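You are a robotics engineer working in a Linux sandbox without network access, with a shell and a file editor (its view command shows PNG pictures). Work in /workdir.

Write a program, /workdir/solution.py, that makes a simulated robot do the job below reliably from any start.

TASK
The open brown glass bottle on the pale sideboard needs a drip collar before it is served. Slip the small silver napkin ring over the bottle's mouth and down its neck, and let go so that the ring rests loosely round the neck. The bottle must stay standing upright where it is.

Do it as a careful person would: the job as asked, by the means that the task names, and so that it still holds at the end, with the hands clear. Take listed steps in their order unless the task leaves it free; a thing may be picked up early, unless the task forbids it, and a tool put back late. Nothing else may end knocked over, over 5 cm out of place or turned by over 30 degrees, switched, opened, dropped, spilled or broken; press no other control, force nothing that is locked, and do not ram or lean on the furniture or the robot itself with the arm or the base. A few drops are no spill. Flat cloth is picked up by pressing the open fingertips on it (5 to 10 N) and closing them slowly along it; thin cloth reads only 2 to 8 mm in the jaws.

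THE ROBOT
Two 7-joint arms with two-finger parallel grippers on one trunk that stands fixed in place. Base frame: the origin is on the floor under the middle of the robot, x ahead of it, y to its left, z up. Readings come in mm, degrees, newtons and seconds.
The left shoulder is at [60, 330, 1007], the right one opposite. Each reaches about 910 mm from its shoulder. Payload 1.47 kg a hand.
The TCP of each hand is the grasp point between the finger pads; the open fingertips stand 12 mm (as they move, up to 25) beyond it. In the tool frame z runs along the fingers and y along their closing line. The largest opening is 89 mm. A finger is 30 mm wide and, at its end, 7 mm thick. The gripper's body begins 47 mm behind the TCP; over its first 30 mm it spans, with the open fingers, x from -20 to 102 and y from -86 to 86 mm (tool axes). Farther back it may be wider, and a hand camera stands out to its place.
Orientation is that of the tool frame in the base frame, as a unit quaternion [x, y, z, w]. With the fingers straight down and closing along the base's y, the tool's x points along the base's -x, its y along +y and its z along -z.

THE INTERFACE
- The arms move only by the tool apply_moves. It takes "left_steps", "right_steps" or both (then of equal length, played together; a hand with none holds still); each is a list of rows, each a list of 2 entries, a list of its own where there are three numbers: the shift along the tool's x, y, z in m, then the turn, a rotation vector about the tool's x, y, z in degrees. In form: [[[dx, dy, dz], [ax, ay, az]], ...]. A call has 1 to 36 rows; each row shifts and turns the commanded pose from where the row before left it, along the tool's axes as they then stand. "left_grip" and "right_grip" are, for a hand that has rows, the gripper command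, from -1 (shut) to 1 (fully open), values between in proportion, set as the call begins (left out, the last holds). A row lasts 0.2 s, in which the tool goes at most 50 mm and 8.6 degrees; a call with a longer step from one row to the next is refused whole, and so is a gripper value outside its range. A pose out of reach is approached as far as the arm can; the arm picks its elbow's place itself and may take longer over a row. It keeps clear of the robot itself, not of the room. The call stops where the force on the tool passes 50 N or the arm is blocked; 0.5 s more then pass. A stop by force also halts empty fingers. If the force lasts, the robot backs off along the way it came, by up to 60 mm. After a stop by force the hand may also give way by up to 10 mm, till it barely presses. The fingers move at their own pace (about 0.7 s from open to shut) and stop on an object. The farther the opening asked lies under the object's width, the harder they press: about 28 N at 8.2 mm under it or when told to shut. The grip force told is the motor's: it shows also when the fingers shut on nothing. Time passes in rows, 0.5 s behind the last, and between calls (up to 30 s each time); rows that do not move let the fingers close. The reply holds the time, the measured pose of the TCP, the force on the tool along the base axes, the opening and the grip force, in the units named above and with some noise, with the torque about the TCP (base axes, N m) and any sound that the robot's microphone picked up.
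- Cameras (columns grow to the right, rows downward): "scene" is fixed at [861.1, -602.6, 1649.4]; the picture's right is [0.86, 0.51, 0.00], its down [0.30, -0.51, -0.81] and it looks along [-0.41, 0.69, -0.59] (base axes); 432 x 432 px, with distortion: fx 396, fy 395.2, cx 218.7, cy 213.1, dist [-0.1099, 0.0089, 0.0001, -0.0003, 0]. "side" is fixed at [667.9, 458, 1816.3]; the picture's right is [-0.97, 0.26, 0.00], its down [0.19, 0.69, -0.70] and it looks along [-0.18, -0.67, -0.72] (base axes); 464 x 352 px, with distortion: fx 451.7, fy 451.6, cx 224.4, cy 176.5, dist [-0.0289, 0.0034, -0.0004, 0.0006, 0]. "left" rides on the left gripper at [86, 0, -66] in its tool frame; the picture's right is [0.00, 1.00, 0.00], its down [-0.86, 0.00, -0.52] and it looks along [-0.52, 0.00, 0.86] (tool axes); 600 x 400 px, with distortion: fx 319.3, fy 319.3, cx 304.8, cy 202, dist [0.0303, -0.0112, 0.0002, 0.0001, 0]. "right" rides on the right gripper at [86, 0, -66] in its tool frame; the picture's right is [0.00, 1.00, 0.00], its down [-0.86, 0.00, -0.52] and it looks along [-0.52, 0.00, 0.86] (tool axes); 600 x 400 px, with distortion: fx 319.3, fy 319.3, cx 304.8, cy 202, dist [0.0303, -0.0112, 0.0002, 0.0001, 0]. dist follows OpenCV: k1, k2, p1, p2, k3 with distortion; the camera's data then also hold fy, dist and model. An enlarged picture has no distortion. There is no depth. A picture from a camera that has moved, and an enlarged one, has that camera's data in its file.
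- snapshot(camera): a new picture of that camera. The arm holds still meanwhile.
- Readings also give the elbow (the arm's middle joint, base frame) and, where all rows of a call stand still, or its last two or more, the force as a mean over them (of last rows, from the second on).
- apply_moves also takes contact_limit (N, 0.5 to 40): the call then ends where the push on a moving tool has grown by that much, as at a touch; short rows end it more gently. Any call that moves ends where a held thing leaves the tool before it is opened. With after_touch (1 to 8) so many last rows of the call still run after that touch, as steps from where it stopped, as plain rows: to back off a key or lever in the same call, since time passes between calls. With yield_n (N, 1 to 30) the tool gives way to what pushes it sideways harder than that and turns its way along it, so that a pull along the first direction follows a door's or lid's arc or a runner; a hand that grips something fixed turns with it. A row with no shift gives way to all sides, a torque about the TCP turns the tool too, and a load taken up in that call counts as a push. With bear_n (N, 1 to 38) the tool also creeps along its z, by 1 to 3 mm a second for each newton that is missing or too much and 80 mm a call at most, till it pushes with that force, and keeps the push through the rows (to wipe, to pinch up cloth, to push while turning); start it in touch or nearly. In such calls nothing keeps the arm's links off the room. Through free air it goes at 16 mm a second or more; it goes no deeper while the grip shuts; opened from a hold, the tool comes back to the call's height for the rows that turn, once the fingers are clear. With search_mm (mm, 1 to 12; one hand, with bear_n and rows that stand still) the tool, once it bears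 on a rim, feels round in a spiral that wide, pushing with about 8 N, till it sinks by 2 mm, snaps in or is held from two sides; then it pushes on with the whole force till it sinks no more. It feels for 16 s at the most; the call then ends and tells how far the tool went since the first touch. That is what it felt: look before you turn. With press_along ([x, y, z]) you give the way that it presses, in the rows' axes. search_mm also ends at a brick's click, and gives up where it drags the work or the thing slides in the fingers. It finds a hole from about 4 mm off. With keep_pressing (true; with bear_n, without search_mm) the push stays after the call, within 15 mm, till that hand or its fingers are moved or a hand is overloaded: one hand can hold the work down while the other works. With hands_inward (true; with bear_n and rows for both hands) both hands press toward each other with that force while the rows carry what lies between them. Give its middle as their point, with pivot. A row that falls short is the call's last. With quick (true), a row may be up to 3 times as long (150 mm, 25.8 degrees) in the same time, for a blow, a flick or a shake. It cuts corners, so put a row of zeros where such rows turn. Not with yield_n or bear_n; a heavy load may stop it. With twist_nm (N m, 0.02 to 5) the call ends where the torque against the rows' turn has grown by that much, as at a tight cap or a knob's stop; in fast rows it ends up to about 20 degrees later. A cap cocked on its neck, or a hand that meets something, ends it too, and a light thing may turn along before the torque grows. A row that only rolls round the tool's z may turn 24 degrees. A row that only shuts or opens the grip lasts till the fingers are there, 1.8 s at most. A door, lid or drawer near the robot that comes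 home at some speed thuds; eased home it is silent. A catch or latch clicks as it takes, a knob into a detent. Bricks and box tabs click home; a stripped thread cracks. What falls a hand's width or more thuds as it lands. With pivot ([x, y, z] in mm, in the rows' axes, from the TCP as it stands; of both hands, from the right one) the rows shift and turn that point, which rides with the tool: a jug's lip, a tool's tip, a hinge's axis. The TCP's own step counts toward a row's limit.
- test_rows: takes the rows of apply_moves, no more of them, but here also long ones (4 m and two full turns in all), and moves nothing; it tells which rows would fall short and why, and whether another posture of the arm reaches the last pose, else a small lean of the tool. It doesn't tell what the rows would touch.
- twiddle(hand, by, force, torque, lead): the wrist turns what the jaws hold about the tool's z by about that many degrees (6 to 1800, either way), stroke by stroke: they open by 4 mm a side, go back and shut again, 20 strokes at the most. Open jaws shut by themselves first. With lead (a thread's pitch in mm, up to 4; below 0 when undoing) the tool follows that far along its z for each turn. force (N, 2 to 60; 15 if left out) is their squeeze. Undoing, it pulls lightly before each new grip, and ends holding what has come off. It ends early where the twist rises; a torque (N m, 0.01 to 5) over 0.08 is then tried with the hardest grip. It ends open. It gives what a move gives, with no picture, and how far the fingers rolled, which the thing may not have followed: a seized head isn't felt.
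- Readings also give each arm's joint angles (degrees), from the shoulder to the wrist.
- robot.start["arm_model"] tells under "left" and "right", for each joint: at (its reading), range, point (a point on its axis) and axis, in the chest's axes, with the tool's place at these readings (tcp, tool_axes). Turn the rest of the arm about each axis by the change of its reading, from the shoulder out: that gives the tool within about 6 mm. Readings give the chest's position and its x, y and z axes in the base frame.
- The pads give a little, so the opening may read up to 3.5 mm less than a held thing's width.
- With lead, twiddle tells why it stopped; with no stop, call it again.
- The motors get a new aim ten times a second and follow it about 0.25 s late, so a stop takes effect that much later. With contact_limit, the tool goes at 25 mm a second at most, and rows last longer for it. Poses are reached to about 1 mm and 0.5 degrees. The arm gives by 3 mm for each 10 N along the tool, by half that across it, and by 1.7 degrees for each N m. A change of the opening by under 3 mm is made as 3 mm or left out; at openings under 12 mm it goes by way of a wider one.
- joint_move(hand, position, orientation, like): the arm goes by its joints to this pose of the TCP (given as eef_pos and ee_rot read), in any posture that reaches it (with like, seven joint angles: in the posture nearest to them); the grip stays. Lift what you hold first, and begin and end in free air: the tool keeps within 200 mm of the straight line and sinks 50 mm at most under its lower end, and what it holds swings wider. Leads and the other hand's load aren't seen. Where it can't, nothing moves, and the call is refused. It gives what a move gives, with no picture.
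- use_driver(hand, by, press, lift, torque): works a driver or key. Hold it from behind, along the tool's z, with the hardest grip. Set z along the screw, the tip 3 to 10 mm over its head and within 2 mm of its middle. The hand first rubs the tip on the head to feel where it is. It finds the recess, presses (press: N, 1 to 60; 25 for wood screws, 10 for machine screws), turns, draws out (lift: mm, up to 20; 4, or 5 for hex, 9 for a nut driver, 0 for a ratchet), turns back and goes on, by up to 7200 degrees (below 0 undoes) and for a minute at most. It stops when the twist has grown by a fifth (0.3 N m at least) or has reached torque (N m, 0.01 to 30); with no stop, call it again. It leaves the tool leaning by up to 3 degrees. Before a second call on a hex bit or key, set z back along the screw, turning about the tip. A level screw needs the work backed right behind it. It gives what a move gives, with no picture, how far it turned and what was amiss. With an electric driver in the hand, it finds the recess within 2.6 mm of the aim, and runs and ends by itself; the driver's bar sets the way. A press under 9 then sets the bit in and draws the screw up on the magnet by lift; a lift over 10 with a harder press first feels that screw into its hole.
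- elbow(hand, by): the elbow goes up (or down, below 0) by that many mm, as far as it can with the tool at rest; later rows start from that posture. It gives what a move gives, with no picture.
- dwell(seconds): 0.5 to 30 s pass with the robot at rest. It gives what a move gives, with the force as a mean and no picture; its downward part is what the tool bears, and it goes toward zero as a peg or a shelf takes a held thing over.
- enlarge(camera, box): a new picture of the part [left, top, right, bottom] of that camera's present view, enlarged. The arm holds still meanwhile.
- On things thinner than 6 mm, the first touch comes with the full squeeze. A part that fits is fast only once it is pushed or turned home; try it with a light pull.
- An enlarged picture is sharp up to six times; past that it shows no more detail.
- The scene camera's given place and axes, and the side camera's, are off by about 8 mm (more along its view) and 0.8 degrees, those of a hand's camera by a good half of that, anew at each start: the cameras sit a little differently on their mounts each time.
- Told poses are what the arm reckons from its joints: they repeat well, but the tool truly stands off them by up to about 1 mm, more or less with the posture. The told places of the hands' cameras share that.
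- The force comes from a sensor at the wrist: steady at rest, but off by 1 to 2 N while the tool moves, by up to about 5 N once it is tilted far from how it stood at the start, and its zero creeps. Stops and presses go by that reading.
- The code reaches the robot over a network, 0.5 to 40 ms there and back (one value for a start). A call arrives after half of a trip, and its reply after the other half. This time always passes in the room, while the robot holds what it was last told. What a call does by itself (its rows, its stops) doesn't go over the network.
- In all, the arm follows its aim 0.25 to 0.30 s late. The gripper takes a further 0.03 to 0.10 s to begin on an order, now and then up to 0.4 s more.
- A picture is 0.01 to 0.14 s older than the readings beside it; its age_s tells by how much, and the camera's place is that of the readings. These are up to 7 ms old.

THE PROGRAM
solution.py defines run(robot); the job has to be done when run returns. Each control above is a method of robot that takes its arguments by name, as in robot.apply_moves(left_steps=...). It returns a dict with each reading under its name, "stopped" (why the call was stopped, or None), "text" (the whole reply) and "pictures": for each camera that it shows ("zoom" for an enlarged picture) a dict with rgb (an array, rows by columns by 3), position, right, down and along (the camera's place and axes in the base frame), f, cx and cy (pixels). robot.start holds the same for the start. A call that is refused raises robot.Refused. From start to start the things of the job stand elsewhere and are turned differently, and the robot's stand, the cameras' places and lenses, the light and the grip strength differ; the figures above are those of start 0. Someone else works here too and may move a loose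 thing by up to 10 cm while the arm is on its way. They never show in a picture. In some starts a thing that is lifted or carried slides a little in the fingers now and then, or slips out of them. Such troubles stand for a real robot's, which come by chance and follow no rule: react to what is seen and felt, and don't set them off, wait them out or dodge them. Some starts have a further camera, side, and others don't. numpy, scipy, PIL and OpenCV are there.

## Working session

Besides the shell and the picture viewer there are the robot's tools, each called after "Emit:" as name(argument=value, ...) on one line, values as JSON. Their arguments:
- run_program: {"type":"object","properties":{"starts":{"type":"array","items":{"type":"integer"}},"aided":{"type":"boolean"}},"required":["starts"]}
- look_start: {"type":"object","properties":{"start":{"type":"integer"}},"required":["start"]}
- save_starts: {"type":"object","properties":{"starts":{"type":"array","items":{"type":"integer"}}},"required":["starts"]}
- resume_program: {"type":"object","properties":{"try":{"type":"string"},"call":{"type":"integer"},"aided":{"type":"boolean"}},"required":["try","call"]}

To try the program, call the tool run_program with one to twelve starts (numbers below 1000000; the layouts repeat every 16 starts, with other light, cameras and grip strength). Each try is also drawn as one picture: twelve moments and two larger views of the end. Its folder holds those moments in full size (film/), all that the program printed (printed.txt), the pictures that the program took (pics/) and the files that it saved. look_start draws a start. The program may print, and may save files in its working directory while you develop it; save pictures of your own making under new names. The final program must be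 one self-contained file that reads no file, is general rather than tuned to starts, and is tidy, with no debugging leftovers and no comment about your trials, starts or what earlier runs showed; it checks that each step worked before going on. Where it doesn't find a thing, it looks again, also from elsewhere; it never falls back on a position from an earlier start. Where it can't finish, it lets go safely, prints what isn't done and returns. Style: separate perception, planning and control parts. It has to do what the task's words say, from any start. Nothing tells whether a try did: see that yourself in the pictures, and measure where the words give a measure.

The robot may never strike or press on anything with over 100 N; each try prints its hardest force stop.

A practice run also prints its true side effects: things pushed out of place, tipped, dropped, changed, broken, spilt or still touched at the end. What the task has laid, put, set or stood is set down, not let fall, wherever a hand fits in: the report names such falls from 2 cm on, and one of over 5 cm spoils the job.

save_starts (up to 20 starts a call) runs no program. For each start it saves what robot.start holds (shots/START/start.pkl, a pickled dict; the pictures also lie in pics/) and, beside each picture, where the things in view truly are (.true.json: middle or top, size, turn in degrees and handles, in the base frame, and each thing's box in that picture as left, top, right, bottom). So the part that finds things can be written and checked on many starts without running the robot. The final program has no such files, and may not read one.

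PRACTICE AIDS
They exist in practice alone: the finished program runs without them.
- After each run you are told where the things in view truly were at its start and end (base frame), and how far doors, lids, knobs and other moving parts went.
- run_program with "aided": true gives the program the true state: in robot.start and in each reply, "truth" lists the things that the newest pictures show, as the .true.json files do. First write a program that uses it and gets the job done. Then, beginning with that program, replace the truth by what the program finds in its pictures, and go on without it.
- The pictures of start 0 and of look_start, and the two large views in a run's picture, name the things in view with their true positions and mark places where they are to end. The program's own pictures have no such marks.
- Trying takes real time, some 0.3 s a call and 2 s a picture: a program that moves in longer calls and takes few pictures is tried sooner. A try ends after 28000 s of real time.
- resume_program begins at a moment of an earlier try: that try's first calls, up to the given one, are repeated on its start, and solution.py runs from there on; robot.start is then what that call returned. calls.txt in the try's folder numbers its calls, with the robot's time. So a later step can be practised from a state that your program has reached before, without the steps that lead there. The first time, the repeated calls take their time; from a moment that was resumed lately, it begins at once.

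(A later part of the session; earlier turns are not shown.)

Emit:
run_program(starts=[25,26,27,30,34,35], aided=true)

```text
start 25: the program ran to its end; ended at 85 s after 61 calls; force stops 0; side effects: none; picture: runs/009_start25/film.png
truly, at the start (base frame, mm): napkin ring middle [610.0, -110.0, 1033.0], turned -90.0 degrees; uncapped cider bottle middle [670.0, 30.0, 1115.0], turned -90.0 degrees
truly, at the end (base frame, mm): napkin ring middle [670.0, 29.0, 1179.0], turned -85.0 degrees; uncapped cider bottle middle [670.0, 30.0, 1115.0], turned -90.0 degrees; music disc middle [660.0, -280.0, 1021.0], turned 47.0 degrees; bud vase middle [720.0, 300.0, 1096.0], turned -90.0 degrees; serving tray middle [720.0, 300.0, 1032.0], turned -90.0 degrees; white sideboard napkin drawer middle [637.0, 275.0, 934.0], slid to 0.0 (shut 0.0, open 296.0); white sideboard candle drawer middle [637.0, -215.0, 934.0], slid to 0.0 (shut 0.0, open 296.0)
truly, parts that move: white sideboard napkin drawer slides from 0 (shut) to 296 (open) mm: 0 at the start, 0 to 0 on the way, 0 at the end; white sideboard candle drawer slides from 0 (shut) to 296 (open) mm: 0 at the start, 0 to 0 on the way, 0 at the end
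  ring slipped out of the   Done: the ring rests roun

start 26: the program ran to its end; ended at 146 s after 128 calls; force stops 0; side effects: none; picture: runs/009_start26/film.png
truly, at the start (base frame, mm): napkin ring middle [660.0, -110.0, 1033.0], turned -90.0 degrees; uncapped cider bottle middle [720.0, 30.0, 1115.0], turned -90.0 degrees
truly, at the end (base frame, mm): napkin ring middle [720.0, 31.0, 1179.0], turned -80.0 degrees; uncapped cider bottle middle [720.0, 30.0, 1115.0], turned -90.0 degrees; music disc middle [710.0, -280.0, 1021.0], turned 47.0 degrees; bud vase middle [770.0, 300.0, 1096.0], turned -90.0 degrees
truly, parts that move: white sideboard candle drawer slides from 0 (shut) to 296 (open) mm: 0 at the start, 0 to 0 on the way, 0 at the end; white sideboard napkin drawer slides from 0 (shut) to 296 (open) mm: 0 at the start, 0 to 0 on the way, 0 at the end
  ring is no longer where    ring is no longer where    ring is no longer where    ring is no longer where    ring is no longer where   Done: the ring rests roun

start 27: the program ran to its end; ended at 56 s after 39 calls; force stops 0; side effects: none; picture: runs/009_start27/film.png
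truly, at the start (base frame, mm): napkin ring middle [610.0, -160.0, 1033.0], turned -90.0 degrees; uncapped cider bottle middle [670.0, -20.0, 1115.0], turned -90.0 degrees
truly, at the end (base frame, mm): napkin ring middle [669.0, -20.0, 1179.0], turned -85.0 degrees; uncapped cider bottle middle [670.0, -20.0, 1115.0], turned -90.0 degrees; bud vase middle [720.0, 250.0, 1096.0], turned -90.0 degrees; music disc middle [660.0, -330.0, 1021.0], turned 47.0 degrees; serving tray middle [720.0, 250.0, 1032.0], turned -90.0 degrees; white sideboard candle drawer middle [637.0, -265.0, 934.0], slid to 0.0 (shut 0.0, open 296.0); white sideboard napkin drawer middle [637.0, 225.0, 934.0], slid to 0.0 (shut 0.0, open 296.0)
truly, parts that move: white sideboard napkin drawer slides from 0 (shut) to 296 (open) mm: 0 at the start, 0 to 0 on the way, 0 at the end; white sideboard candle drawer slides from 0 (shut) to 296 (open) mm: 0 at the start, 0 to 0 on the way, 0 at the end
 Done: the ring rests roun

start 30: the program ran to its end; ended at 122 s after 91 calls; force stops 0; side effects: none; picture: runs/009_start30/film.png
truly, at the start (base frame, mm): napkin ring middle [610.0, -160.0, 1033.0], turned -90.0 degrees; uncapped cider bottle middle [670.0, -20.0, 1115.0], turned -90.0 degrees
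truly, at the end (base frame, mm): napkin ring middle [670.0, -21.0, 1178.0], turned -90.0 degrees; uncapped cider bottle middle [670.0, -20.0, 1115.0], turned -90.0 degrees; bud vase middle [720.0, 250.0, 1096.0], turned -90.0 degrees; music disc middle [660.0, -330.0, 1021.0], turned 47.0 degrees; serving tray middle [720.0, 250.0, 1032.0], turned -90.0 degrees; white sideboard candle drawer middle [637.0, -265.0, 934.0], slid to 0.0 (shut 0.0, open 296.0); white sideboard napkin drawer middle [637.0, 225.0, 934.0], slid to 0.0 (shut 0.0, open 296.0)
truly, parts that move: white sideboard napkin drawer slides from 0 (shut) to 296 (open) mm: 0 at the start, 0 to 0 on the way, 0 at the end; white sideboard candle drawer slides from 0 (shut) to 296 (open) mm: 0 at the start, 0 to 0 on the way, 0 at the end
  ring is no longer where    ring is no longer where   Done: the ring rests roun

start 34: the program ran to its end; ended at 239 s after 173 calls; force stops 0; side effects: none; picture: runs/009_start34/film.png
truly, at the start (base frame, mm): napkin ring middle [660.0, -60.0, 1033.0], turned -90.0 degrees; uncapped cider bottle middle [720.0, 80.0, 1115.0], turned -90.0 degrees
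truly, at the end (base frame, mm): napkin ring middle [720.0, 79.0, 1179.0], turned -82.0 degrees; uncapped cider bottle middle [720.0, 80.0, 1115.0], turned -90.0 degrees; music disc middle [710.0, -230.0, 1021.0], turned 47.0 degrees; bud vase middle [770.0, 350.0, 1096.0], turned -90.0 degrees
truly, parts that move: white sideboard candle drawer slides from 0 (shut) to 296 (open) mm: 0 at the start, 0 to 0 on the way, 0 at the end; white sideboard napkin drawer slides from 0 (shut) to 296 (open) mm: 0 at the start, 0 to 0 on the way, 0 at the end
  ring slipped out of the    ring slipped out of the    ring is no longer where    ring is no longer where    ring is no longer where    ring is no longer where    ring is no longer where   Done: the ring rests roun

start 35: the program ran to its end; ended at 57 s after 37 calls; force stops 0; side effects: none; picture: runs/009_start35/film.png
truly, at the start (base frame, mm): napkin ring middle [660.0, -10.0, 1033.0], turned -90.0 degrees; uncapped cider bottle middle [720.0, 130.0, 1115.0], turned -90.0 degrees
truly, at the end (base frame, mm): napkin ring middle [720.0, 130.0, 1179.0], turned -85.0 degrees; uncapped cider bottle middle [720.0, 130.0, 1115.0], turned -90.0 degrees; music disc middle [710.0, -180.0, 1021.0], turned 47.0 degrees; bud vase middle [770.0, 400.0, 1096.0], turned -90.0 degrees
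truly, parts that move: white sideboard candle drawer slides from 0 (shut) to 296 (open) mm: 0 at the start, 0 to 0 on the way, 0 at the end; white sideboard napkin drawer slides from 0 (shut) to 296 (open) mm: 0 at the start, 0 to 0 on the way, 0 at the end
 Done: the ring rests roun
```

```bash
cd /workdir; python3 dev/stats.py 009; wc -l dev/parts/*.py; for s in 26 30; do echo == $s; cat runs/009_start$s/out.txt | cut -c1-200; done
```

```text
held_ring@1250             n  9 sup min 0.81 med 0.85  xy med 0.8 max 1.6  z -1.2..0.9  worst 009_start30 009_start30
held_ring@1266             n  6 sup min 0.76 med 0.80  xy med 1.0 max 1.5  z -1.3..0.9  worst 009_start26 009_start30
seated_ring                n 18 sup min 0.66 med 0.67  xy med 3.2 max 4.0  z -4.2..-0.8  worst 009_start26 009_start34
seated_ring None 9 [(0.2, '30'), (0.19, '27'), (0.16, '35'), (0.16, '34'), (0.16, '25'), (0.15, '34'), (0.15, '25'), (0.14, '34')]
survey_bottle              n 27 sup min 0.56 med 0.62  xy med 5.9 max 7.3  z -6.4..-3.4  worst 009_start30 009_start30
survey_ring                n  7 sup min 0.58 med 0.61  xy med 3.3 max 6.6  z -6.0..-0.2  worst 009_start34 009_start34
survey_ring_lying          n 22 sup min 0.70 med 0.81  xy med 346.4 max 454.6  z -144.1..11.3  worst 009_start26 009_start30
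track_bottle None 9 [(0.21, '34'), (0.17, '34'), (0.0, '34'), (0.0, '34'), (0.0, '34'), (0.0, '34'), (0.0, '34'), (0.0, '30')]
track_bottle@1250          n  9 sup min 0.59 med 0.68  xy med 1.1 max 1.7  z 0.3..3.8  worst 009_start27 009_start30
track_bottle@1266          n 18 sup min 0.51 med 0.58  xy med 4.4 max 8.5  z -4.2..1.1  worst 009_start26 009_start26
track_bottle@1320          n 27 sup min 0.48 med 0.64  xy med 4.8 max 8.3  z -5.4..2.4  worst 009_start30 009_start34
track_ring None 81 [(0.52, '30'), (0.49, '34'), (0.48, '34'), (0.48, '30'), (0.48, '30'), (0.47, '30'), (0.46, '34'), (0.46, '34')]
track_ring@1048            n  9 sup min 0.65 med 0.84  xy med 1.4 max 1.9  z -1.5..0.6  worst 009_start34 009_start34
track_ring@1090            n  9 sup min 0.72 med 0.77  xy med 1.2 max 1.6  z -1.8..0.4  worst 009_start34 009_start34
track_ring@1146            n  9 sup min 0.72 med 0.77  xy med 1.3 max 1.7  z -1.6..0.3  worst 009_start30 009_start30
track_ring@1266            n  9 sup min 0.71 med 0.79  xy med 1.2 max 2.4  z -2.5..-0.5  worst 009_start30 009_start26
track_ring@1320            n  9 sup min 0.72 med 0.76  xy med 3.4 max 4.9  z -6.0..0.1  worst 009_start30 009_start34
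track_ring_lying@1320      n 42 sup min 0.55 med 0.62  xy med 250.9 max 425.6  z -149.6..11.8  worst 009_start26 009_start34
  228 dev/parts/a_head.py
  172 dev/parts/b_percep.py
  115 dev/parts/c_find.py
  152 dev/parts/d_plan.py
  110 dev/parts/e_ctrl.py
  218 dev/parts/f_job.py
  995 total
== 26
   1.7   move 1 l [ 330  270 1340] gap 88.8 0.1 F [0.2, -0.1, -0.1]
   3.2   move 2 r [ 330 -270 1340] gap 88.8 0.0 F [-0.1, 0.0, -0.2]
   5.3   move 3 l [ 330  269 1339] gap 88.8 0.1 F [0.2, 0.1, 0.2]
   7.5   move 4 r [ 330 -270 1340] gap 88.8 0.0 F [0.0, -0.2, -0.1]
   7.5 >> advance
  10.2   move 5 l [ 420  271 1321] gap 88.8 0.1 F [-0.4, -0.1, -2.0]
  13.0   move 6 r [ 420 -269 1320] gap 88.8 0.0 F [0.6, 0.3, -0.3]
  13.0 survey_bottle [ 724.6   34.3 1111.3] tilt 0 sup 0.68 err [ 4.6  4.3 -3.7] truetilt 0 | [ 784.7   95.5 1075. ] tilt 0 sup 0.44 err [ 64.7  65.5 -40. ] truetilt 0 | [ 785.2  -18.1 1071.4] tilt 0 
  13.0 track_bottle pic2 [ 722.4   32.3 1111.6] tilt 0 sup 0.66 err [ 2.4  2.3 -3.4] truetilt 0
  13.0 seated_ring pic2 None 0.13
  13.0 survey_ring [ 472.8   84.7 1041.8] tilt 90 sup 0.81 err [-187.2  194.7    8.8] truetilt 0 | [ 662.5 -106.4 1028.7] tilt 0 sup 0.57 err [ 2.5  3.6 -4.3] truetilt 0 | [ 492.1  -64.1 1039.5] tilt 
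  13.0 track_ring pic3 None 0.29
  13.0 track_ring pic4 [ 471.3   76.5 1044.8] tilt 90 sup 0.62 err [-188.7  186.5   11.8] truetilt 0
  13.0 track_ring pic5 [ 662.3 -107.9 1027. ] tilt 0 sup 0.74 err [ 2.3  2.1 -6. ] truetilt 0
  13.0 >> choose_grasp
  13.0   test every row is in reach
  13.0     Grasp(side='left', yaw=np.float64(-36.02102044404363), opening=89.0)
  27.7   move 15 l [ 603  -63 1262] gap 88.8 0.1 F [-0.5, 0.4, -1.3]
  27.7 track_bottle pic7 [ 723.5   34.5 1110.9] tilt 0 sup 0.53 err [ 3.5  4.5 -4.1] truetilt 0
  27.7 track_ring pic8 [ 659.6 -107.6 1032.5] tilt 0 sup 0.74 err [-0.4  2.4 -0.5] truetilt 0
  30.0   move 18 l [ 631  -86 1148] gap 88.8 0.1 F [-0.6, 0.1, -1.3]
  30.0 track_ring pic9 [ 659.3 -108.6 1033.3] tilt 0 sup 0.76 err [-0.7  1.4  0.3] truetilt 0
  33.1   move 20 l [ 644  -98 1099] gap 88.8 0.0 F [-0.3, 0.2, -1.4]
  33.1 track_ring pic10 [ 659.1 -109.6 1033.2] tilt 0 sup 0.75 err [-0.9  0.4  0.2] truetilt 0
  36.2   move 22 l [ 658 -108 1050] gap 88.8 0.1 F [0.0, 0.2, -1.5]
  36.2 track_ring pic11 [ 659.  -109.9 1033.6] tilt 0 sup 0.75 err [-1.   0.1  0.6] truetilt 0
  38.2   move 24 l [ 658 -108 1050] gap 43.2 16.1 F [-0.1, 0.3, -1.6]
  39.6   move 25 l [ 658 -108 1090] gap 43.2 16.0 F [-0.3, 0.2, -1.5]
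  39.6   test every row is in reach
  39.6 >> slip_on
  43.3   move 27 l [ 649   67 1264] gap 43.2 16.0 F [0.0, 0.3, -1.8]
  43.3 held_ring pic12 [ 651.4   67.  1248.9] tilt 1 sup 0.76 err [-0.6  0.   0.9] truetilt 0
  43.3 track_bottle pic12 [ 720.8   30.6 1113.1] tilt 0 sup 0.55 err [ 0.8  0.6 -1.9] truetilt 0
  45.3   move 29 l [ 719   32 1251] gap 43.2 16.4 F [0.0, 0.1, -1.6]
  45.3 held_ring pic13 [ 721.8   31.6 1235.5] tilt 0 sup 0.90 err [-0.2 -0.4  0.5] truetilt 0
  45.3 track_bottle pic13 [ 719.4   30.4 1118.5] tilt 0 sup 0.65 err [-0.6  0.4  3.5] truetilt 0
  46.6   move 31 l [ 717   31 1258] gap 43.2 16.1 F [0.4, 0.2, -1.9]
  46.6 held_ring pic14 [ 719.4   31.4 1241.5] tilt 0 sup 0.91 err [-0.6  0.4  0.5] truetilt 0
  46.6 track_bottle pic14 [ 718.9   30.6 1118.8] tilt 0 sup 0.69 err [-1.1  0.6  3.8] truetilt 0
  50.1   move 33 l [ 717   31 1197] gap 43.2 16.3 F [1.0, -1.3, -0.7]
  51.3   move 34 l [ 717   32 1196] gap 88.8 0.1 F [0.1, -0.1, -1.5]
  51.3 >> withdraw
  52.8   move 35 l [ 717   32 1272] gap 88.8 0.0 F [0.0, 0.3, -1.4]
  52.8 >> advance
  55.6   move 36 l [ 421  271 1319] gap 88.8 0.1 F [0.0, -0.5, -1.8]
  56.5   move 37 r [ 420 -271 1321] gap 88.8 0.0 F [0.9, 0.0, -0.5]
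  56.5 survey_bottle [ 724.2   34.2 1111.5] tilt 0 sup 0.61 err [ 4.2  4.2 -3.5] truetilt 0 | [922.2 -99.6 948.4] tilt 0 sup 0.43 err [ 202.2 -129.6 -166.6] truetilt 0 | [854.4 189.4 986.8] tilt 0 sup
  56.5 track_bottle pic17 [ 722.2   32.7 1111.7] tilt 0 sup 0.57 err [ 2.2  2.7 -3.3] truetilt 0
  56.5 seated_ring pic17 [ 721.2   34.2 1175.6] tilt 2 sup 0.68 err [ 1.2  3.2 -3.4] truetilt 3
  56.5 survey_ring [ 472.5   84.4 1042.2] tilt 90 sup 0.81 err [-247.5   53.4 -136.8] truetilt 3 | [ 496.   351.1 1036.8] tilt 90 sup 0.79 err [-224.   320.1 -142.2] truetilt 3 | [ 490.9  -56.4 1038.7
  56.5 track_ring pic18 None 0.33
  56.5 track_ring pic19 [ 471.1   75.6 1037.4] tilt 90 sup 0.60 err [-248.9   44.6 -141.6] truetilt 3
  56.5 track_ring pic20 [ 491.9  -66.2 1044.2] tilt 90 sup 0.56 err [-228.1  -97.2 -134.8] truetilt 3
  56.5 track_ring pic21 None 0.40
  56.5 track_ring pic22 None 0.21
  56.5 track_ring pic23 None 0.21
  56.5 track_ring pic24 [ 530.4   84.9 1035.7] tilt 90 sup 0.69 err [-189.6   53.9 -143.3] truetilt 3
  56.5 >> choose_grasp
  56.5   test every row is in reach
  56.5     Grasp(side='right', yaw=np.float64(31.409759292478476), opening=89.0)
  69.4   move 50 r [ 465   47 1264] gap 88.8 0.1 F [0.8, 0.1, -0.4]
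  69.4 track_bottle pic26 [ 727.2   32.7 1111.3] tilt 0 sup 0.51 err [ 7.2  2.7 -3.7] truetilt 0
  69.4 track_ring pic27 None 0.16
  69.4 PRINT Looking again: the ring is no longer where it was.
  69.4 >> withdraw
  69.4 >> advance
  70.7   move 53 l [ 420  270 1320] gap 88.8 0.0 F [-0.2, 0.5, -1.3]
  73.4   move 54 r [ 419 -270 1320] gap 88.8 0.1 F [0.9, 0.1, -0.5]
  73.4 survey_bottle [ 724.2   35.2 1111.3] tilt 0 sup 0.62 err [ 4.2  5.2 -3.7] truetilt 0 | [ 757.    70.3 1091.4] tilt 0 sup 0.44 err [ 37.   40.3 -23.6] truetilt 0 | [855.3 189.7 986.4] tilt 0 sup
  73.4 track_bottle pic30 [ 722.2   32.6 1111.7] tilt 0 sup 0.60 err [ 2.2  2.6 -3.3] truetilt 0
  73.4 seated_ring pic30 [ 722.1   33.5 1174.8] tilt 2 sup 0.68 err [ 2.1  2.5 -4.2] truetilt 3
  73.4 survey_ring [ 471.8   82.4 1042.4] tilt 90 sup 0.70 err [-248.2   51.4 -136.6] truetilt 3 | [ 495.6  208.5 1040.7] tilt 90 sup 0.69 err [-224.4  177.5 -138.3] truetilt 3 | [ 490.5  -57.6 1039. 
  73.4 track_ring pic31 None 0.34
  73.4 track_ring pic32 [ 470.7   75.4 1045.9] tilt 90 sup 0.62 err [-249.3   44.4 -133.1] truetilt 3
  73.4 track_ring pic33 None 0.24
  73.4 track_ring pic34 None 0.21
  73.4 track_ring pic35 [ 489.7  -69.1 1037.2] tilt 90 sup 0.55 err [-230.3 -100.1 -141.8] truetilt 3
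  73.4 track_ring pic36 None 0.39
  73.4 track_ring pic37 None 0.40
  73.4 track_ring pic38 [ 529.2   88.7 1041. ] tilt 90 sup 0.70 err [-190.8   57.7 -138. ] truetilt 3
  73.4 >> choose_grasp
  73.4   test every row is in reach
  73.4     Grasp(side='right', yaw=np.float64(31.746163135810143), opening=89.0)
  86.7   move 68 r [ 465   50 1268] gap 88.8 0.1 F [0.6, -0.2, -0.3]
  86.7 track_bottle pic40 [ 728.1   32.5 1110.8] tilt 0 sup 0.54 err [ 8.1  2.5 -4.2] truetilt 0
  86.7 track_ring pic41 None 0.17
  86.7 PRINT Looking again: the ring is no longer where it was.
  86.7 >> withdraw
  86.7 >> advance
  88.0   move 71 l [ 420  270 1320] gap 88.8 0.2 F [-0.6, 0.5, -1.6]
  90.6   move 72 r [ 421 -270 1320] gap 88.8 0.0 F [0.9, 0.0, -0.3]
  90.6 survey_bottle [ 724.3   34.9 1111.4] tilt 0 sup 0.62 err [ 4.3  4.9 -3.6] truetilt 0 | [854.3 189.4 986.8] tilt 0 sup 0.43 err [ 134.3  159.4 -128.2] truetilt 0 | [849.8 -81.  991.5] tilt 0 sup
  90.6 track_bottle pic44 [ 722.3   32.5 1111.6] tilt 0 sup 0.60 err [ 2.3  2.5 -3.4] truetilt 0
  90.6 seated_ring pic44 [ 720.7   34.6 1175.9] tilt 2 sup 0.67 err [ 0.7  3.6 -3.1] truetilt 3
  90.6 survey_ring [ 474.1   87.7 1040.8] tilt 90 sup 0.80 err [-245.9   56.7 -138.2] truetilt 3 | [ 493.1  -67.5 1040.6] tilt 90 sup 0.71 err [-226.9  -98.5 -138.4] truetilt 3 | [ 487.6  301.8 1038. 
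  90.6 track_ring pic45 None 0.45
  90.6 track_ring pic46 [ 473.3   81.  1044.7] tilt 90 sup 0.62 err [-246.7   50.  -134.3] truetilt 3
  90.6 track_ring pic47 [ 494.1  -77.6 1045.3] tilt 90 sup 0.58 err [-225.9 -108.6 -133.7] truetilt 3
  90.6 track_ring pic48 None 0.35
  90.6 track_ring pic49 None 0.37
  90.6 track_ring pic50 None 0.22
  90.6 track_ring pic51 None 0.24
  90.6 track_ring pic52 [ 528.8   89.4 1035. ] tilt 90 sup 0.70 err [-191.2   58.4 -144. ] truetilt 3
  90.6 >> choose_grasp
  90.6   test every row is in reach
  90.6     Grasp(side='right', yaw=np.float64(31.817028993170716), opening=89.0)
 103.7   move 86 r [ 465   50 1262] gap 88.8 0.1 F [0.6, -0.2, -0.3]
 103.7 track_bottle pic54 [ 727.1   32.8 1111.7] tilt 0 sup 0.54 err [ 7.1  2.8 -3.3] truetilt 0
 103.7 track_ring pic55 None 0.16
 103.7 PRINT Looking again: the ring is no longer where it was.
 103.7 >> withdraw
 103.7 >> advance
 105.0   move 89 l [ 420  270 1319] gap 88.8 0.2 F [-0.3, 0.2, -1.3]
 107.5   move 90 r [ 421 -270 1321] gap 88.8 0.0 F [0.8, 0.4, -0.3]
 107.5 survey_bottle [ 724.    34.8 1111.6] tilt 0 sup 0.59 err [ 4.   4.8 -3.4] truetilt 0 | [ 759.8   72.7 1090.1] tilt 0 sup 0.45 err [ 39.8  42.7 -24.9] truetilt 0 | [855.8 191.6 985.2] tilt 0 sup
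 107.5 track_bottle pic58 [ 721.8   32.4 1111.8] tilt 0 sup 0.61 err [ 1.8  2.4 -3.2] truetilt 0
 107.5 seated_ring pic58 [ 719.9   34.7 1176.3] tilt 2 sup 0.66 err [-0.1  3.7 -2.7] truetilt 3
 107.5 survey_ring [ 474.4   87.6 1041. ] tilt 90 sup 0.81 err [-245.6   56.6 -138. ] truetilt 3 | [ 496.5  349.8 1038.8] tilt 90 sup 0.78 err [-223.5  318.8 -140.2] truetilt 3 | [ 490.2  -56.4 1038.7
 107.5 track_ring pic59 None 0.37
 107.5 track_ring pic60 [ 473.8   82.2 1043.7] tilt 90 sup 0.59 err [-246.2   51.2 -135.3] truetilt 3
 107.5 track_ring pic61 None 0.43
 107.5 track_ring pic62 [ 489.3  -58.9 1037.2] tilt 90 sup 0.56 err [-230.7  -89.9 -141.8] truetilt 3
 107.5 track_ring pic63 None 0.40
 107.5 track_ring pic64 [ 529.2   88.2 1033.3] tilt 90 sup 0.70 err [-190.8   57.2 -145.7] truetilt 3
 107.5 >> choose_grasp
 107.5   test every row is in reach
 107.5     Grasp(side='right', yaw=np.float64(31.709606284585476), opening=89.0)
 120.5   move 102 r [ 465   49 1261] gap 88.8 0.1 F [0.4, -0.2, -0.2]
 120.5 track_bottle pic66 [ 728.1   32.6 1111.2] tilt 0 sup 0.55 err [ 8.1  2.6 -3.8] truetilt 0
 120.5 track_ring pic67 None 0.17
 120.5 PRINT Looking again: the ring is no longer where it was.
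 120.5 >> withdraw
 120.5 >> advance
 121.8   move 105 l [ 420  270 1320] gap 88.8 0.1 F [-0.5, 0.0, -1.6]
 124.4   move 106 r [ 420 -270 1319] gap 88.8 0.1 F [0.6, -0.3, -0.8]
 124.4 survey_bottle [ 724.1   34.7 1111.4] tilt 0 sup 0.62 err [ 4.1  4.7 -3.6] truetilt 0 | [852.5 187.4 989.1] tilt 0 sup 0.45 err [ 132.5  157.4 -125.9] truetilt 0 | [ 482.9 -215.3  985.6] tilt 0 
 124.4 track_bottle pic70 [ 722.3   32.5 1111.6] tilt 0 sup 0.59 err [ 2.3  2.5 -3.4] truetilt 0
 124.4 seated_ring pic70 [ 722.1   33.4 1174.8] tilt 2 sup 0.67 err [ 2.1  2.4 -4.2] truetilt 3
 124.4 survey_ring [ 472.1   84.5 1041.5] tilt 90 sup 0.81 err [-247.9   53.5 -137.5] truetilt 3 | [ 492.4  -65.8 1039.9] tilt 90 sup 0.71 err [-227.6  -96.8 -139.1] truetilt 3 | [ 495.4  208.2 1040.4
 124.4 track_ring pic71 None 0.32
 124.4 track_ring pic72 [ 470.9   76.1 1046.6] tilt 90 sup 0.62 err [-249.1   45.1 -132.4] truetilt 3
 124.4 track_ring pic73 [ 495.6  -85.3 1036.1] tilt 90 sup 0.60 err [-224.4 -116.3 -142.9] truetilt 3
 124.4 track_ring pic74 None 0.35
 124.4 track_ring pic75 None 0.23
 124.4 track_ring pic76 None 0.22
 124.4 track_ring pic77 None 0.39
 124.4 track_ring pic78 [ 529.2   88.8 1034.1] tilt 90 sup 0.70 err [-190.8   57.8 -144.9] truetilt 3
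 124.4 >> choose_grasp
 124.4   test every row is in reach
 124.4     Grasp(side='right', yaw=np.float64(31.750304354382017), opening=89.0)
 138.6   move 120 r [ 465   49 1262] gap 88.8 0.0 F [0.6, -0.1, -0.1]
 138.6 track_bottle pic80 [ 727.5   32.9 1111.3] tilt 0 sup 0.52 err [ 7.5  2.9 -3.7] truetilt 0
 138.6 track_ring pic81 None 0.19
 138.6 PRINT Looking again: the ring is no longer where it was.
 138.6 >> withdraw
 138.6 >> advance
 139.9   move 123 l [ 420  270 1320] gap 88.8 0.2 F [-0.5, 0.3, -1.4]
 142.4   move 124 r [ 419 -269 1321] gap 88.8 0.1 F [0.7, 0.1, -0.3]
 142.4 survey_bottle [ 724.4   35.  1111.4] tilt 0 sup 0.62 err [ 4.4  5.  -3.6] truetilt 0 | [860.  194.6 981.6] tilt 0 sup 0.43 err [ 140.   164.6 -133.4] truetilt 0 | [848.  -79.  993.5] tilt 0 sup
 142.4 track_bottle pic84 [ 722.7   32.6 1111.6] tilt 0 sup 0.60 err [ 2.7  2.6 -3.4] truetilt 0
 142.4 seated_ring pic84 [ 721.9   33.9 1175.1] tilt 2 sup 0.69 err [ 1.9  2.9 -3.9] truetilt 3
 142.4 PRINT Done: the ring rests round the neck of the upright bottle.
== 30
   1.9   move 1 l [ 330  270 1340] gap 88.7 0.0 F [-0.1, -0.2, 0.1]
   3.5   move 2 r [ 330 -270 1340] gap 88.7 0.1 F [-0.2, -0.3, 0.0]
   5.6   move 3 l [ 330  271 1340] gap 88.7 0.1 F [-0.1, 0.0, 0.0]
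   7.8   move 4 r [ 330 -270 1340] gap 88.7 0.2 F [0.0, 0.1, -0.1]
   7.8 >> advance
  10.6   move 5 l [ 420  269 1320] gap 88.7 0.0 F [-0.2, 0.0, 0.1]
  13.3   move 6 r [ 420 -270 1320] gap 88.7 0.0 F [-0.5, -2.1, -2.0]
  13.3 survey_bottle [ 676.5  -21.  1109.5] tilt 0 sup 0.62 err [ 6.5 -1.  -5.5] truetilt 0 | [ 721.1   26.1 1076.8] tilt 0 sup 0.47 err [ 51.1  46.1 -38.2] truetilt 0 | [ 725.2  -79.8 1071.3] tilt 0 
  13.3 track_bottle pic2 [ 673.8  -19.5 1112.2] tilt 0 sup 0.54 err [ 3.8  0.5 -2.8] truetilt 0
  13.3 seated_ring pic2 None 0.20
  13.3 survey_ring [ 456.8  268.  1044.3] tilt 90 sup 0.83 err [-153.2  428.    11.3] truetilt 0 | [ 613.9 -162.7 1026.1] tilt 0 sup 0.56 err [ 3.9 -2.7 -6.9] truetilt 0 | [ 487.9  302.  1038.4] tilt 
  13.3 track_ring pic3 [ 612.  -161.6 1029.9] tilt 0 sup 0.72 err [ 2.  -1.6 -3.1] truetilt 0
  13.3 >> choose_grasp
  13.3   test every row is in reach
  13.3     Grasp(side='right', yaw=np.float64(16.970483773765643), opening=89.0)
  25.4   move 13 r [ 540 -183 1266] gap 88.7 0.1 F [-0.3, -2.0, -1.7]
  25.4 track_bottle pic5 [ 673.7  -16.8 1111.1] tilt 0 sup 0.55 err [ 3.7  3.2 -3.9] truetilt 0
  25.4 track_ring pic6 [ 610.7 -161.8 1031.4] tilt 0 sup 0.71 err [ 0.7 -1.8 -1.6] truetilt 0
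  28.0   move 16 r [ 576 -173 1148] gap 88.7 0.0 F [-0.3, -1.6, -1.6]
  28.0 track_ring pic7 [ 610.2 -161.7 1032. ] tilt 0 sup 0.72 err [ 0.2 -1.7 -1. ] truetilt 0
  31.1   move 18 r [ 592 -168 1098] gap 88.7 0.0 F [-0.2, -1.9, -1.8]
  31.1 track_ring pic8 [ 610.2 -161.3 1032. ] tilt 0 sup 0.74 err [ 0.2 -1.3 -1. ] truetilt 0
  34.1   move 20 r [ 608 -161 1048] gap 88.7 0.1 F [-0.1, -1.8, -1.5]
  34.1 track_ring pic9 [ 610.3 -161.5 1032.1] tilt 0 sup 0.77 err [ 0.3 -1.5 -0.9] truetilt 0
  36.5   move 22 r [ 608 -161 1048] gap 40.3 16.8 F [-0.1, -1.7, -1.5]
  37.8   move 23 r [ 609 -162 1088] gap 40.3 16.8 F [-0.4, -1.7, -2.2]
  37.8   test every row is in reach
  37.8 >> slip_on
  41.2   move 25 r [ 600  -54 1264] gap 40.3 16.6 F [-0.3, -1.4, -2.1]
  41.2 held_ring pic10 [ 600.7  -55.3 1248.5] tilt 1 sup 0.77 err [ 0.7 -1.3 -0.5] truetilt 0
  41.2 track_bottle pic10 [ 672.   -20.9 1111.2] tilt 0 sup 0.61 err [ 2.  -0.9 -3.8] truetilt 0
  43.2   move 27 r [ 671  -22 1250] gap 40.3 16.6 F [-0.3, -2.1, -2.4]
  43.2 held_ring pic11 [ 672.3  -23.  1233.8] tilt 1 sup 0.81 err [ 0.3 -1.  -1.2] truetilt 1
  43.2 track_bottle pic11 [ 670.3  -21.7 1115.3] tilt 0 sup 0.68 err [ 0.3 -1.7  0.3] truetilt 0
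  44.5   move 29 r [ 670  -22 1255] gap 40.3 16.5 F [0.0, -1.8, -2.6]
  44.5 held_ring pic12 [ 671.   -23.2 1239.1] tilt 1 sup 0.82 err [ 1.  -1.2 -0.9] truetilt 0
  44.5 track_bottle pic12 [ 670.5  -21.3 1115.7] tilt 0 sup 0.71 err [ 0.5 -1.3  0.7] truetilt 0
  48.6   STOP call 31 stopped in row 14 (right hand): the force on the tool changed by as much as was asked; the commanded
  48.6   move 31 r [ 670  -21 1194] gap 40.3 16.8 F [-0.5, -0.4, -1.0]
  49.8   move 32 r [ 670  -22 1193] gap 88.7 0.1 F [-0.4, -1.6, -1.7]
  49.8 >> withdraw
  51.3   move 33 r [ 670  -21 1269] gap 88.7 0.1 F [-0.2, -1.8, -2.5]
  51.3 >> advance
  52.3   move 34 l [ 420  270 1320] gap 88.7 0.0 F [-0.3, -0.1, -0.1]
  54.9   move 35 r [ 420 -271 1319] gap 88.7 0.0 F [-0.8, -2.0, -2.2]
  54.9 survey_bottle [ 676.9  -20.6 1108.7] tilt 0 sup 0.56 err [ 6.9 -0.6 -6.3] truetilt 0 | [ 721.9   27.  1076.2] tilt 0 sup 0.40 err [ 51.9  47.  -38.8] truetilt 0 | [ 815.2 -200.9  937.6] tilt 0 
  54.9 track_bottle pic15 [ 676.3  -16.1 1109.9] tilt 0 sup 0.48 err [ 6.3  3.9 -5.1] truetilt 0
  54.9 seated_ring pic15 [ 672.6  -20.9 1175.4] tilt 1 sup 0.66 err [ 2.6  0.1 -2.6] truetilt 1
  54.9 survey_ring [ 456.6  267.7 1042.1] tilt 90 sup 0.83 err [-213.4  288.7 -135.9] truetilt 1 | [ 487.5  299.3 1037.1] tilt 90 sup 0.73 err [-182.5  320.3 -140.9] truetilt 1 | [ 481.  -301.7 1037. 
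  54.9 track_ring pic16 None 0.27
  54.9 track_ring pic17 None 0.21
  54.9 track_ring pic18 [ 433.2  231.8 1033.9] tilt 90 sup 0.66 err [-236.8  252.8 -144.1] truetilt 1
  54.9 track_ring pic19 None 0.48
  54.9 survey_ring [ 457.1  271.5 1040.6] tilt 90 sup 0.84 err [-212.9  292.5 -137.4] truetilt 1 | [ 454.   248.2 1037. ] tilt 90 sup 0.81 err [-216.   269.2 -141. ] truetilt 1 | [ 421.   -15.3 1037.2
  54.9 track_ring pic20 None 0.37
  54.9 track_ring pic21 None 0.52
  54.9 track_ring pic22 None 0.30
  54.9 track_ring pic23 None 0.43
  54.9 track_ring pic24 None 0.42
  54.9 >> choose_grasp
  54.9   test every row is in reach
  54.9     Grasp(side='left', yaw=np.float64(-4.746895954565941), opening=89.0)
  75.6   move 50 l [ 359  238 1260] gap 88.7 0.0 F [-0.2, 0.0, 0.1]
  75.6 track_bottle pic26 None 0.00
  75.6 track_ring pic27 None 0.26
  75.6 PRINT Looking again: the ring is no longer where it was.
  75.6 >> withdraw
  75.6 >> advance
  77.5   move 53 l [ 420  270 1321] gap 88.7 0.1 F [-0.3, -0.2, 0.2]
  78.5   move 54 r [ 420 -270 1320] gap 88.7 0.0 F [-0.4, -1.9, -2.1]
  78.5 survey_bottle [ 677.3  -20.5 1108.6] tilt 0 sup 0.56 err [ 7.3 -0.5 -6.4] truetilt 0 | [ 817.7 -203.5  935.5] tilt 0 sup 0.40 err [ 147.7 -183.5 -179.5] truetilt 0 |
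  78.5 track_bottle pic30 [ 668.7  -25.  1116.5] tilt 0 sup 0.56 err [-1.3 -5.   1.5] truetilt 0
  78.5 seated_ring pic30 [ 671.1  -22.7 1177.1] tilt 1 sup 0.67 err [ 1.1 -1.7 -0.9] truetilt 1
  78.5 survey_ring [ 458.   271.7 1043.4] tilt 90 sup 0.86 err [-212.   292.7 -134.6] truetilt 1 | [ 489.4  308.8 1046.1] tilt 90 sup 0.71 err [-180.6  329.8 -131.9] truetilt 1 | [ 743.7  -27.  1047.8
  78.5 track_ring pic31 None 0.37
  78.5 track_ring pic32 None 0.31
  78.5 track_ring pic33 [ 433.9  222.2 1041.5] tilt 90 sup 0.68 err [-236.1  243.2 -136.5] truetilt 1
  78.5 track_ring pic34 None 0.21
  78.5 survey_ring [ 458.   271.7 1043.4] tilt 90 sup 0.86 err [-212.   292.7 -134.6] truetilt 1 | [ 489.4  308.8 1046.1] tilt 90 sup 0.71 err [-180.6  329.8 -131.9] truetilt 1 | [ 747.5  -30.6 1043.7
  78.5 track_ring pic35 None 0.37
  78.5 track_ring pic36 None 0.30
  78.5 track_ring pic37 None 0.47
  78.5 track_ring pic38 [ 754.9  -36.2 1040.3] tilt 90 sup 0.67 err [  84.9  -15.2 -137.7] truetilt 1
  78.5 track_ring pic39 None 0.27
  78.5 track_ring pic40 None 0.21
  78.5 track_ring pic41 None 0.48
  78.5 >> choose_grasp
  78.5   test every row is in reach
  78.5     Grasp(side='left', yaw=np.float64(-6.080674308737134), opening=89.0)
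  99.2   move 71 l [ 358  231 1268] gap 88.7 0.1 F [0.0, 0.2, 0.2]
  99.2 track_bottle pic43 None 0.00
  99.2 track_ring pic44 None 0.28
  99.2 PRINT Looking again: the ring is no longer where it was.
  99.2 >> withdraw
  99.2 >> advance
 101.1   move 74 l [ 421  270 1321] gap 88.7 0.0 F [-0.3, 0.0, 0.0]
 102.1   move 75 r [ 420 -270 1320] gap 88.7 0.1 F [0.0, -2.0, -2.4]
 102.1 survey_bottle [ 676.7  -20.6 1108.9] tilt 0 sup 0.57 err [ 6.7 -0.6 -6.1] truetilt 0 | [ 816.1 -202.3  937.1] tilt 0 sup 0.41 err [ 146.1 -182.3 -177.9] truetilt 0 | [ 723.2   29.1 1074.6] tilt
 102.1 track_bottle pic47 [ 668.   -25.  1116.4] tilt 0 sup 0.56 err [-2.  -5.   1.4] truetilt 0
 102.1 seated_ring pic47 [ 670.4  -22.9 1177.1] tilt 1 sup 0.67 err [ 0.4 -1.9 -0.9] truetilt 1
 102.1 survey_ring [ 456.8  269.4 1044.2] tilt 90 sup 0.84 err [-213.2  290.4 -133.8] truetilt 1 | [ 744.3  -28.1 1047.4] tilt 90 sup 0.71 err [  74.3   -7.1 -130.6] truetilt 1 | [ 482.   261.2 1046.8
 102.1 track_ring pic48 [ 730.4  -32.  1042.6] tilt 90 sup 0.60 err [  60.4  -11.  -135.4] truetilt 1
 102.1 track_ring pic49 [ 748.4  -30.7 1044.7] tilt 90 sup 0.66 err [  78.4   -9.7 -133.3] truetilt 1
 102.1 track_ring pic50 None 0.26
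 102.1 track_ring pic51 None 0.20
 102.1 track_ring pic52 None 0.19
 102.1 track_ring pic53 [ 421.4  211.8 1047.3] tilt 90 sup 0.57 err [-248.6  232.8 -130.7] truetilt 1
 102.1 survey_ring [ 456.8  269.4 1044.2] tilt 90 sup 0.84 err [-213.2  290.4 -133.8] truetilt 1 | [ 431.   -77.8 1044.6] tilt 90 sup 0.71 err [-239.   -56.8 -133.4] truetilt 1 | [ 744.3  -28.1 1047.4
 102.1 track_ring pic54 None 0.41
 102.1 track_ring pic55 [ 729.1  -33.1 1044.3] tilt 90 sup 0.62 err [  59.1  -12.1 -133.7] truetilt 1
 102.1 track_ring pic56 [ 747.8  -30.1 1044.7] tilt 90 sup 0.66 err [  77.8   -9.1 -133.3] truetilt 1
 102.1 track_ring pic57 None 0.43
 102.1 track_ring pic58 None 0.26
 102.1 track_ring pic59 None 0.21
 102.1 PRINT Done: the ring rests round the neck of the upright bottle.
```

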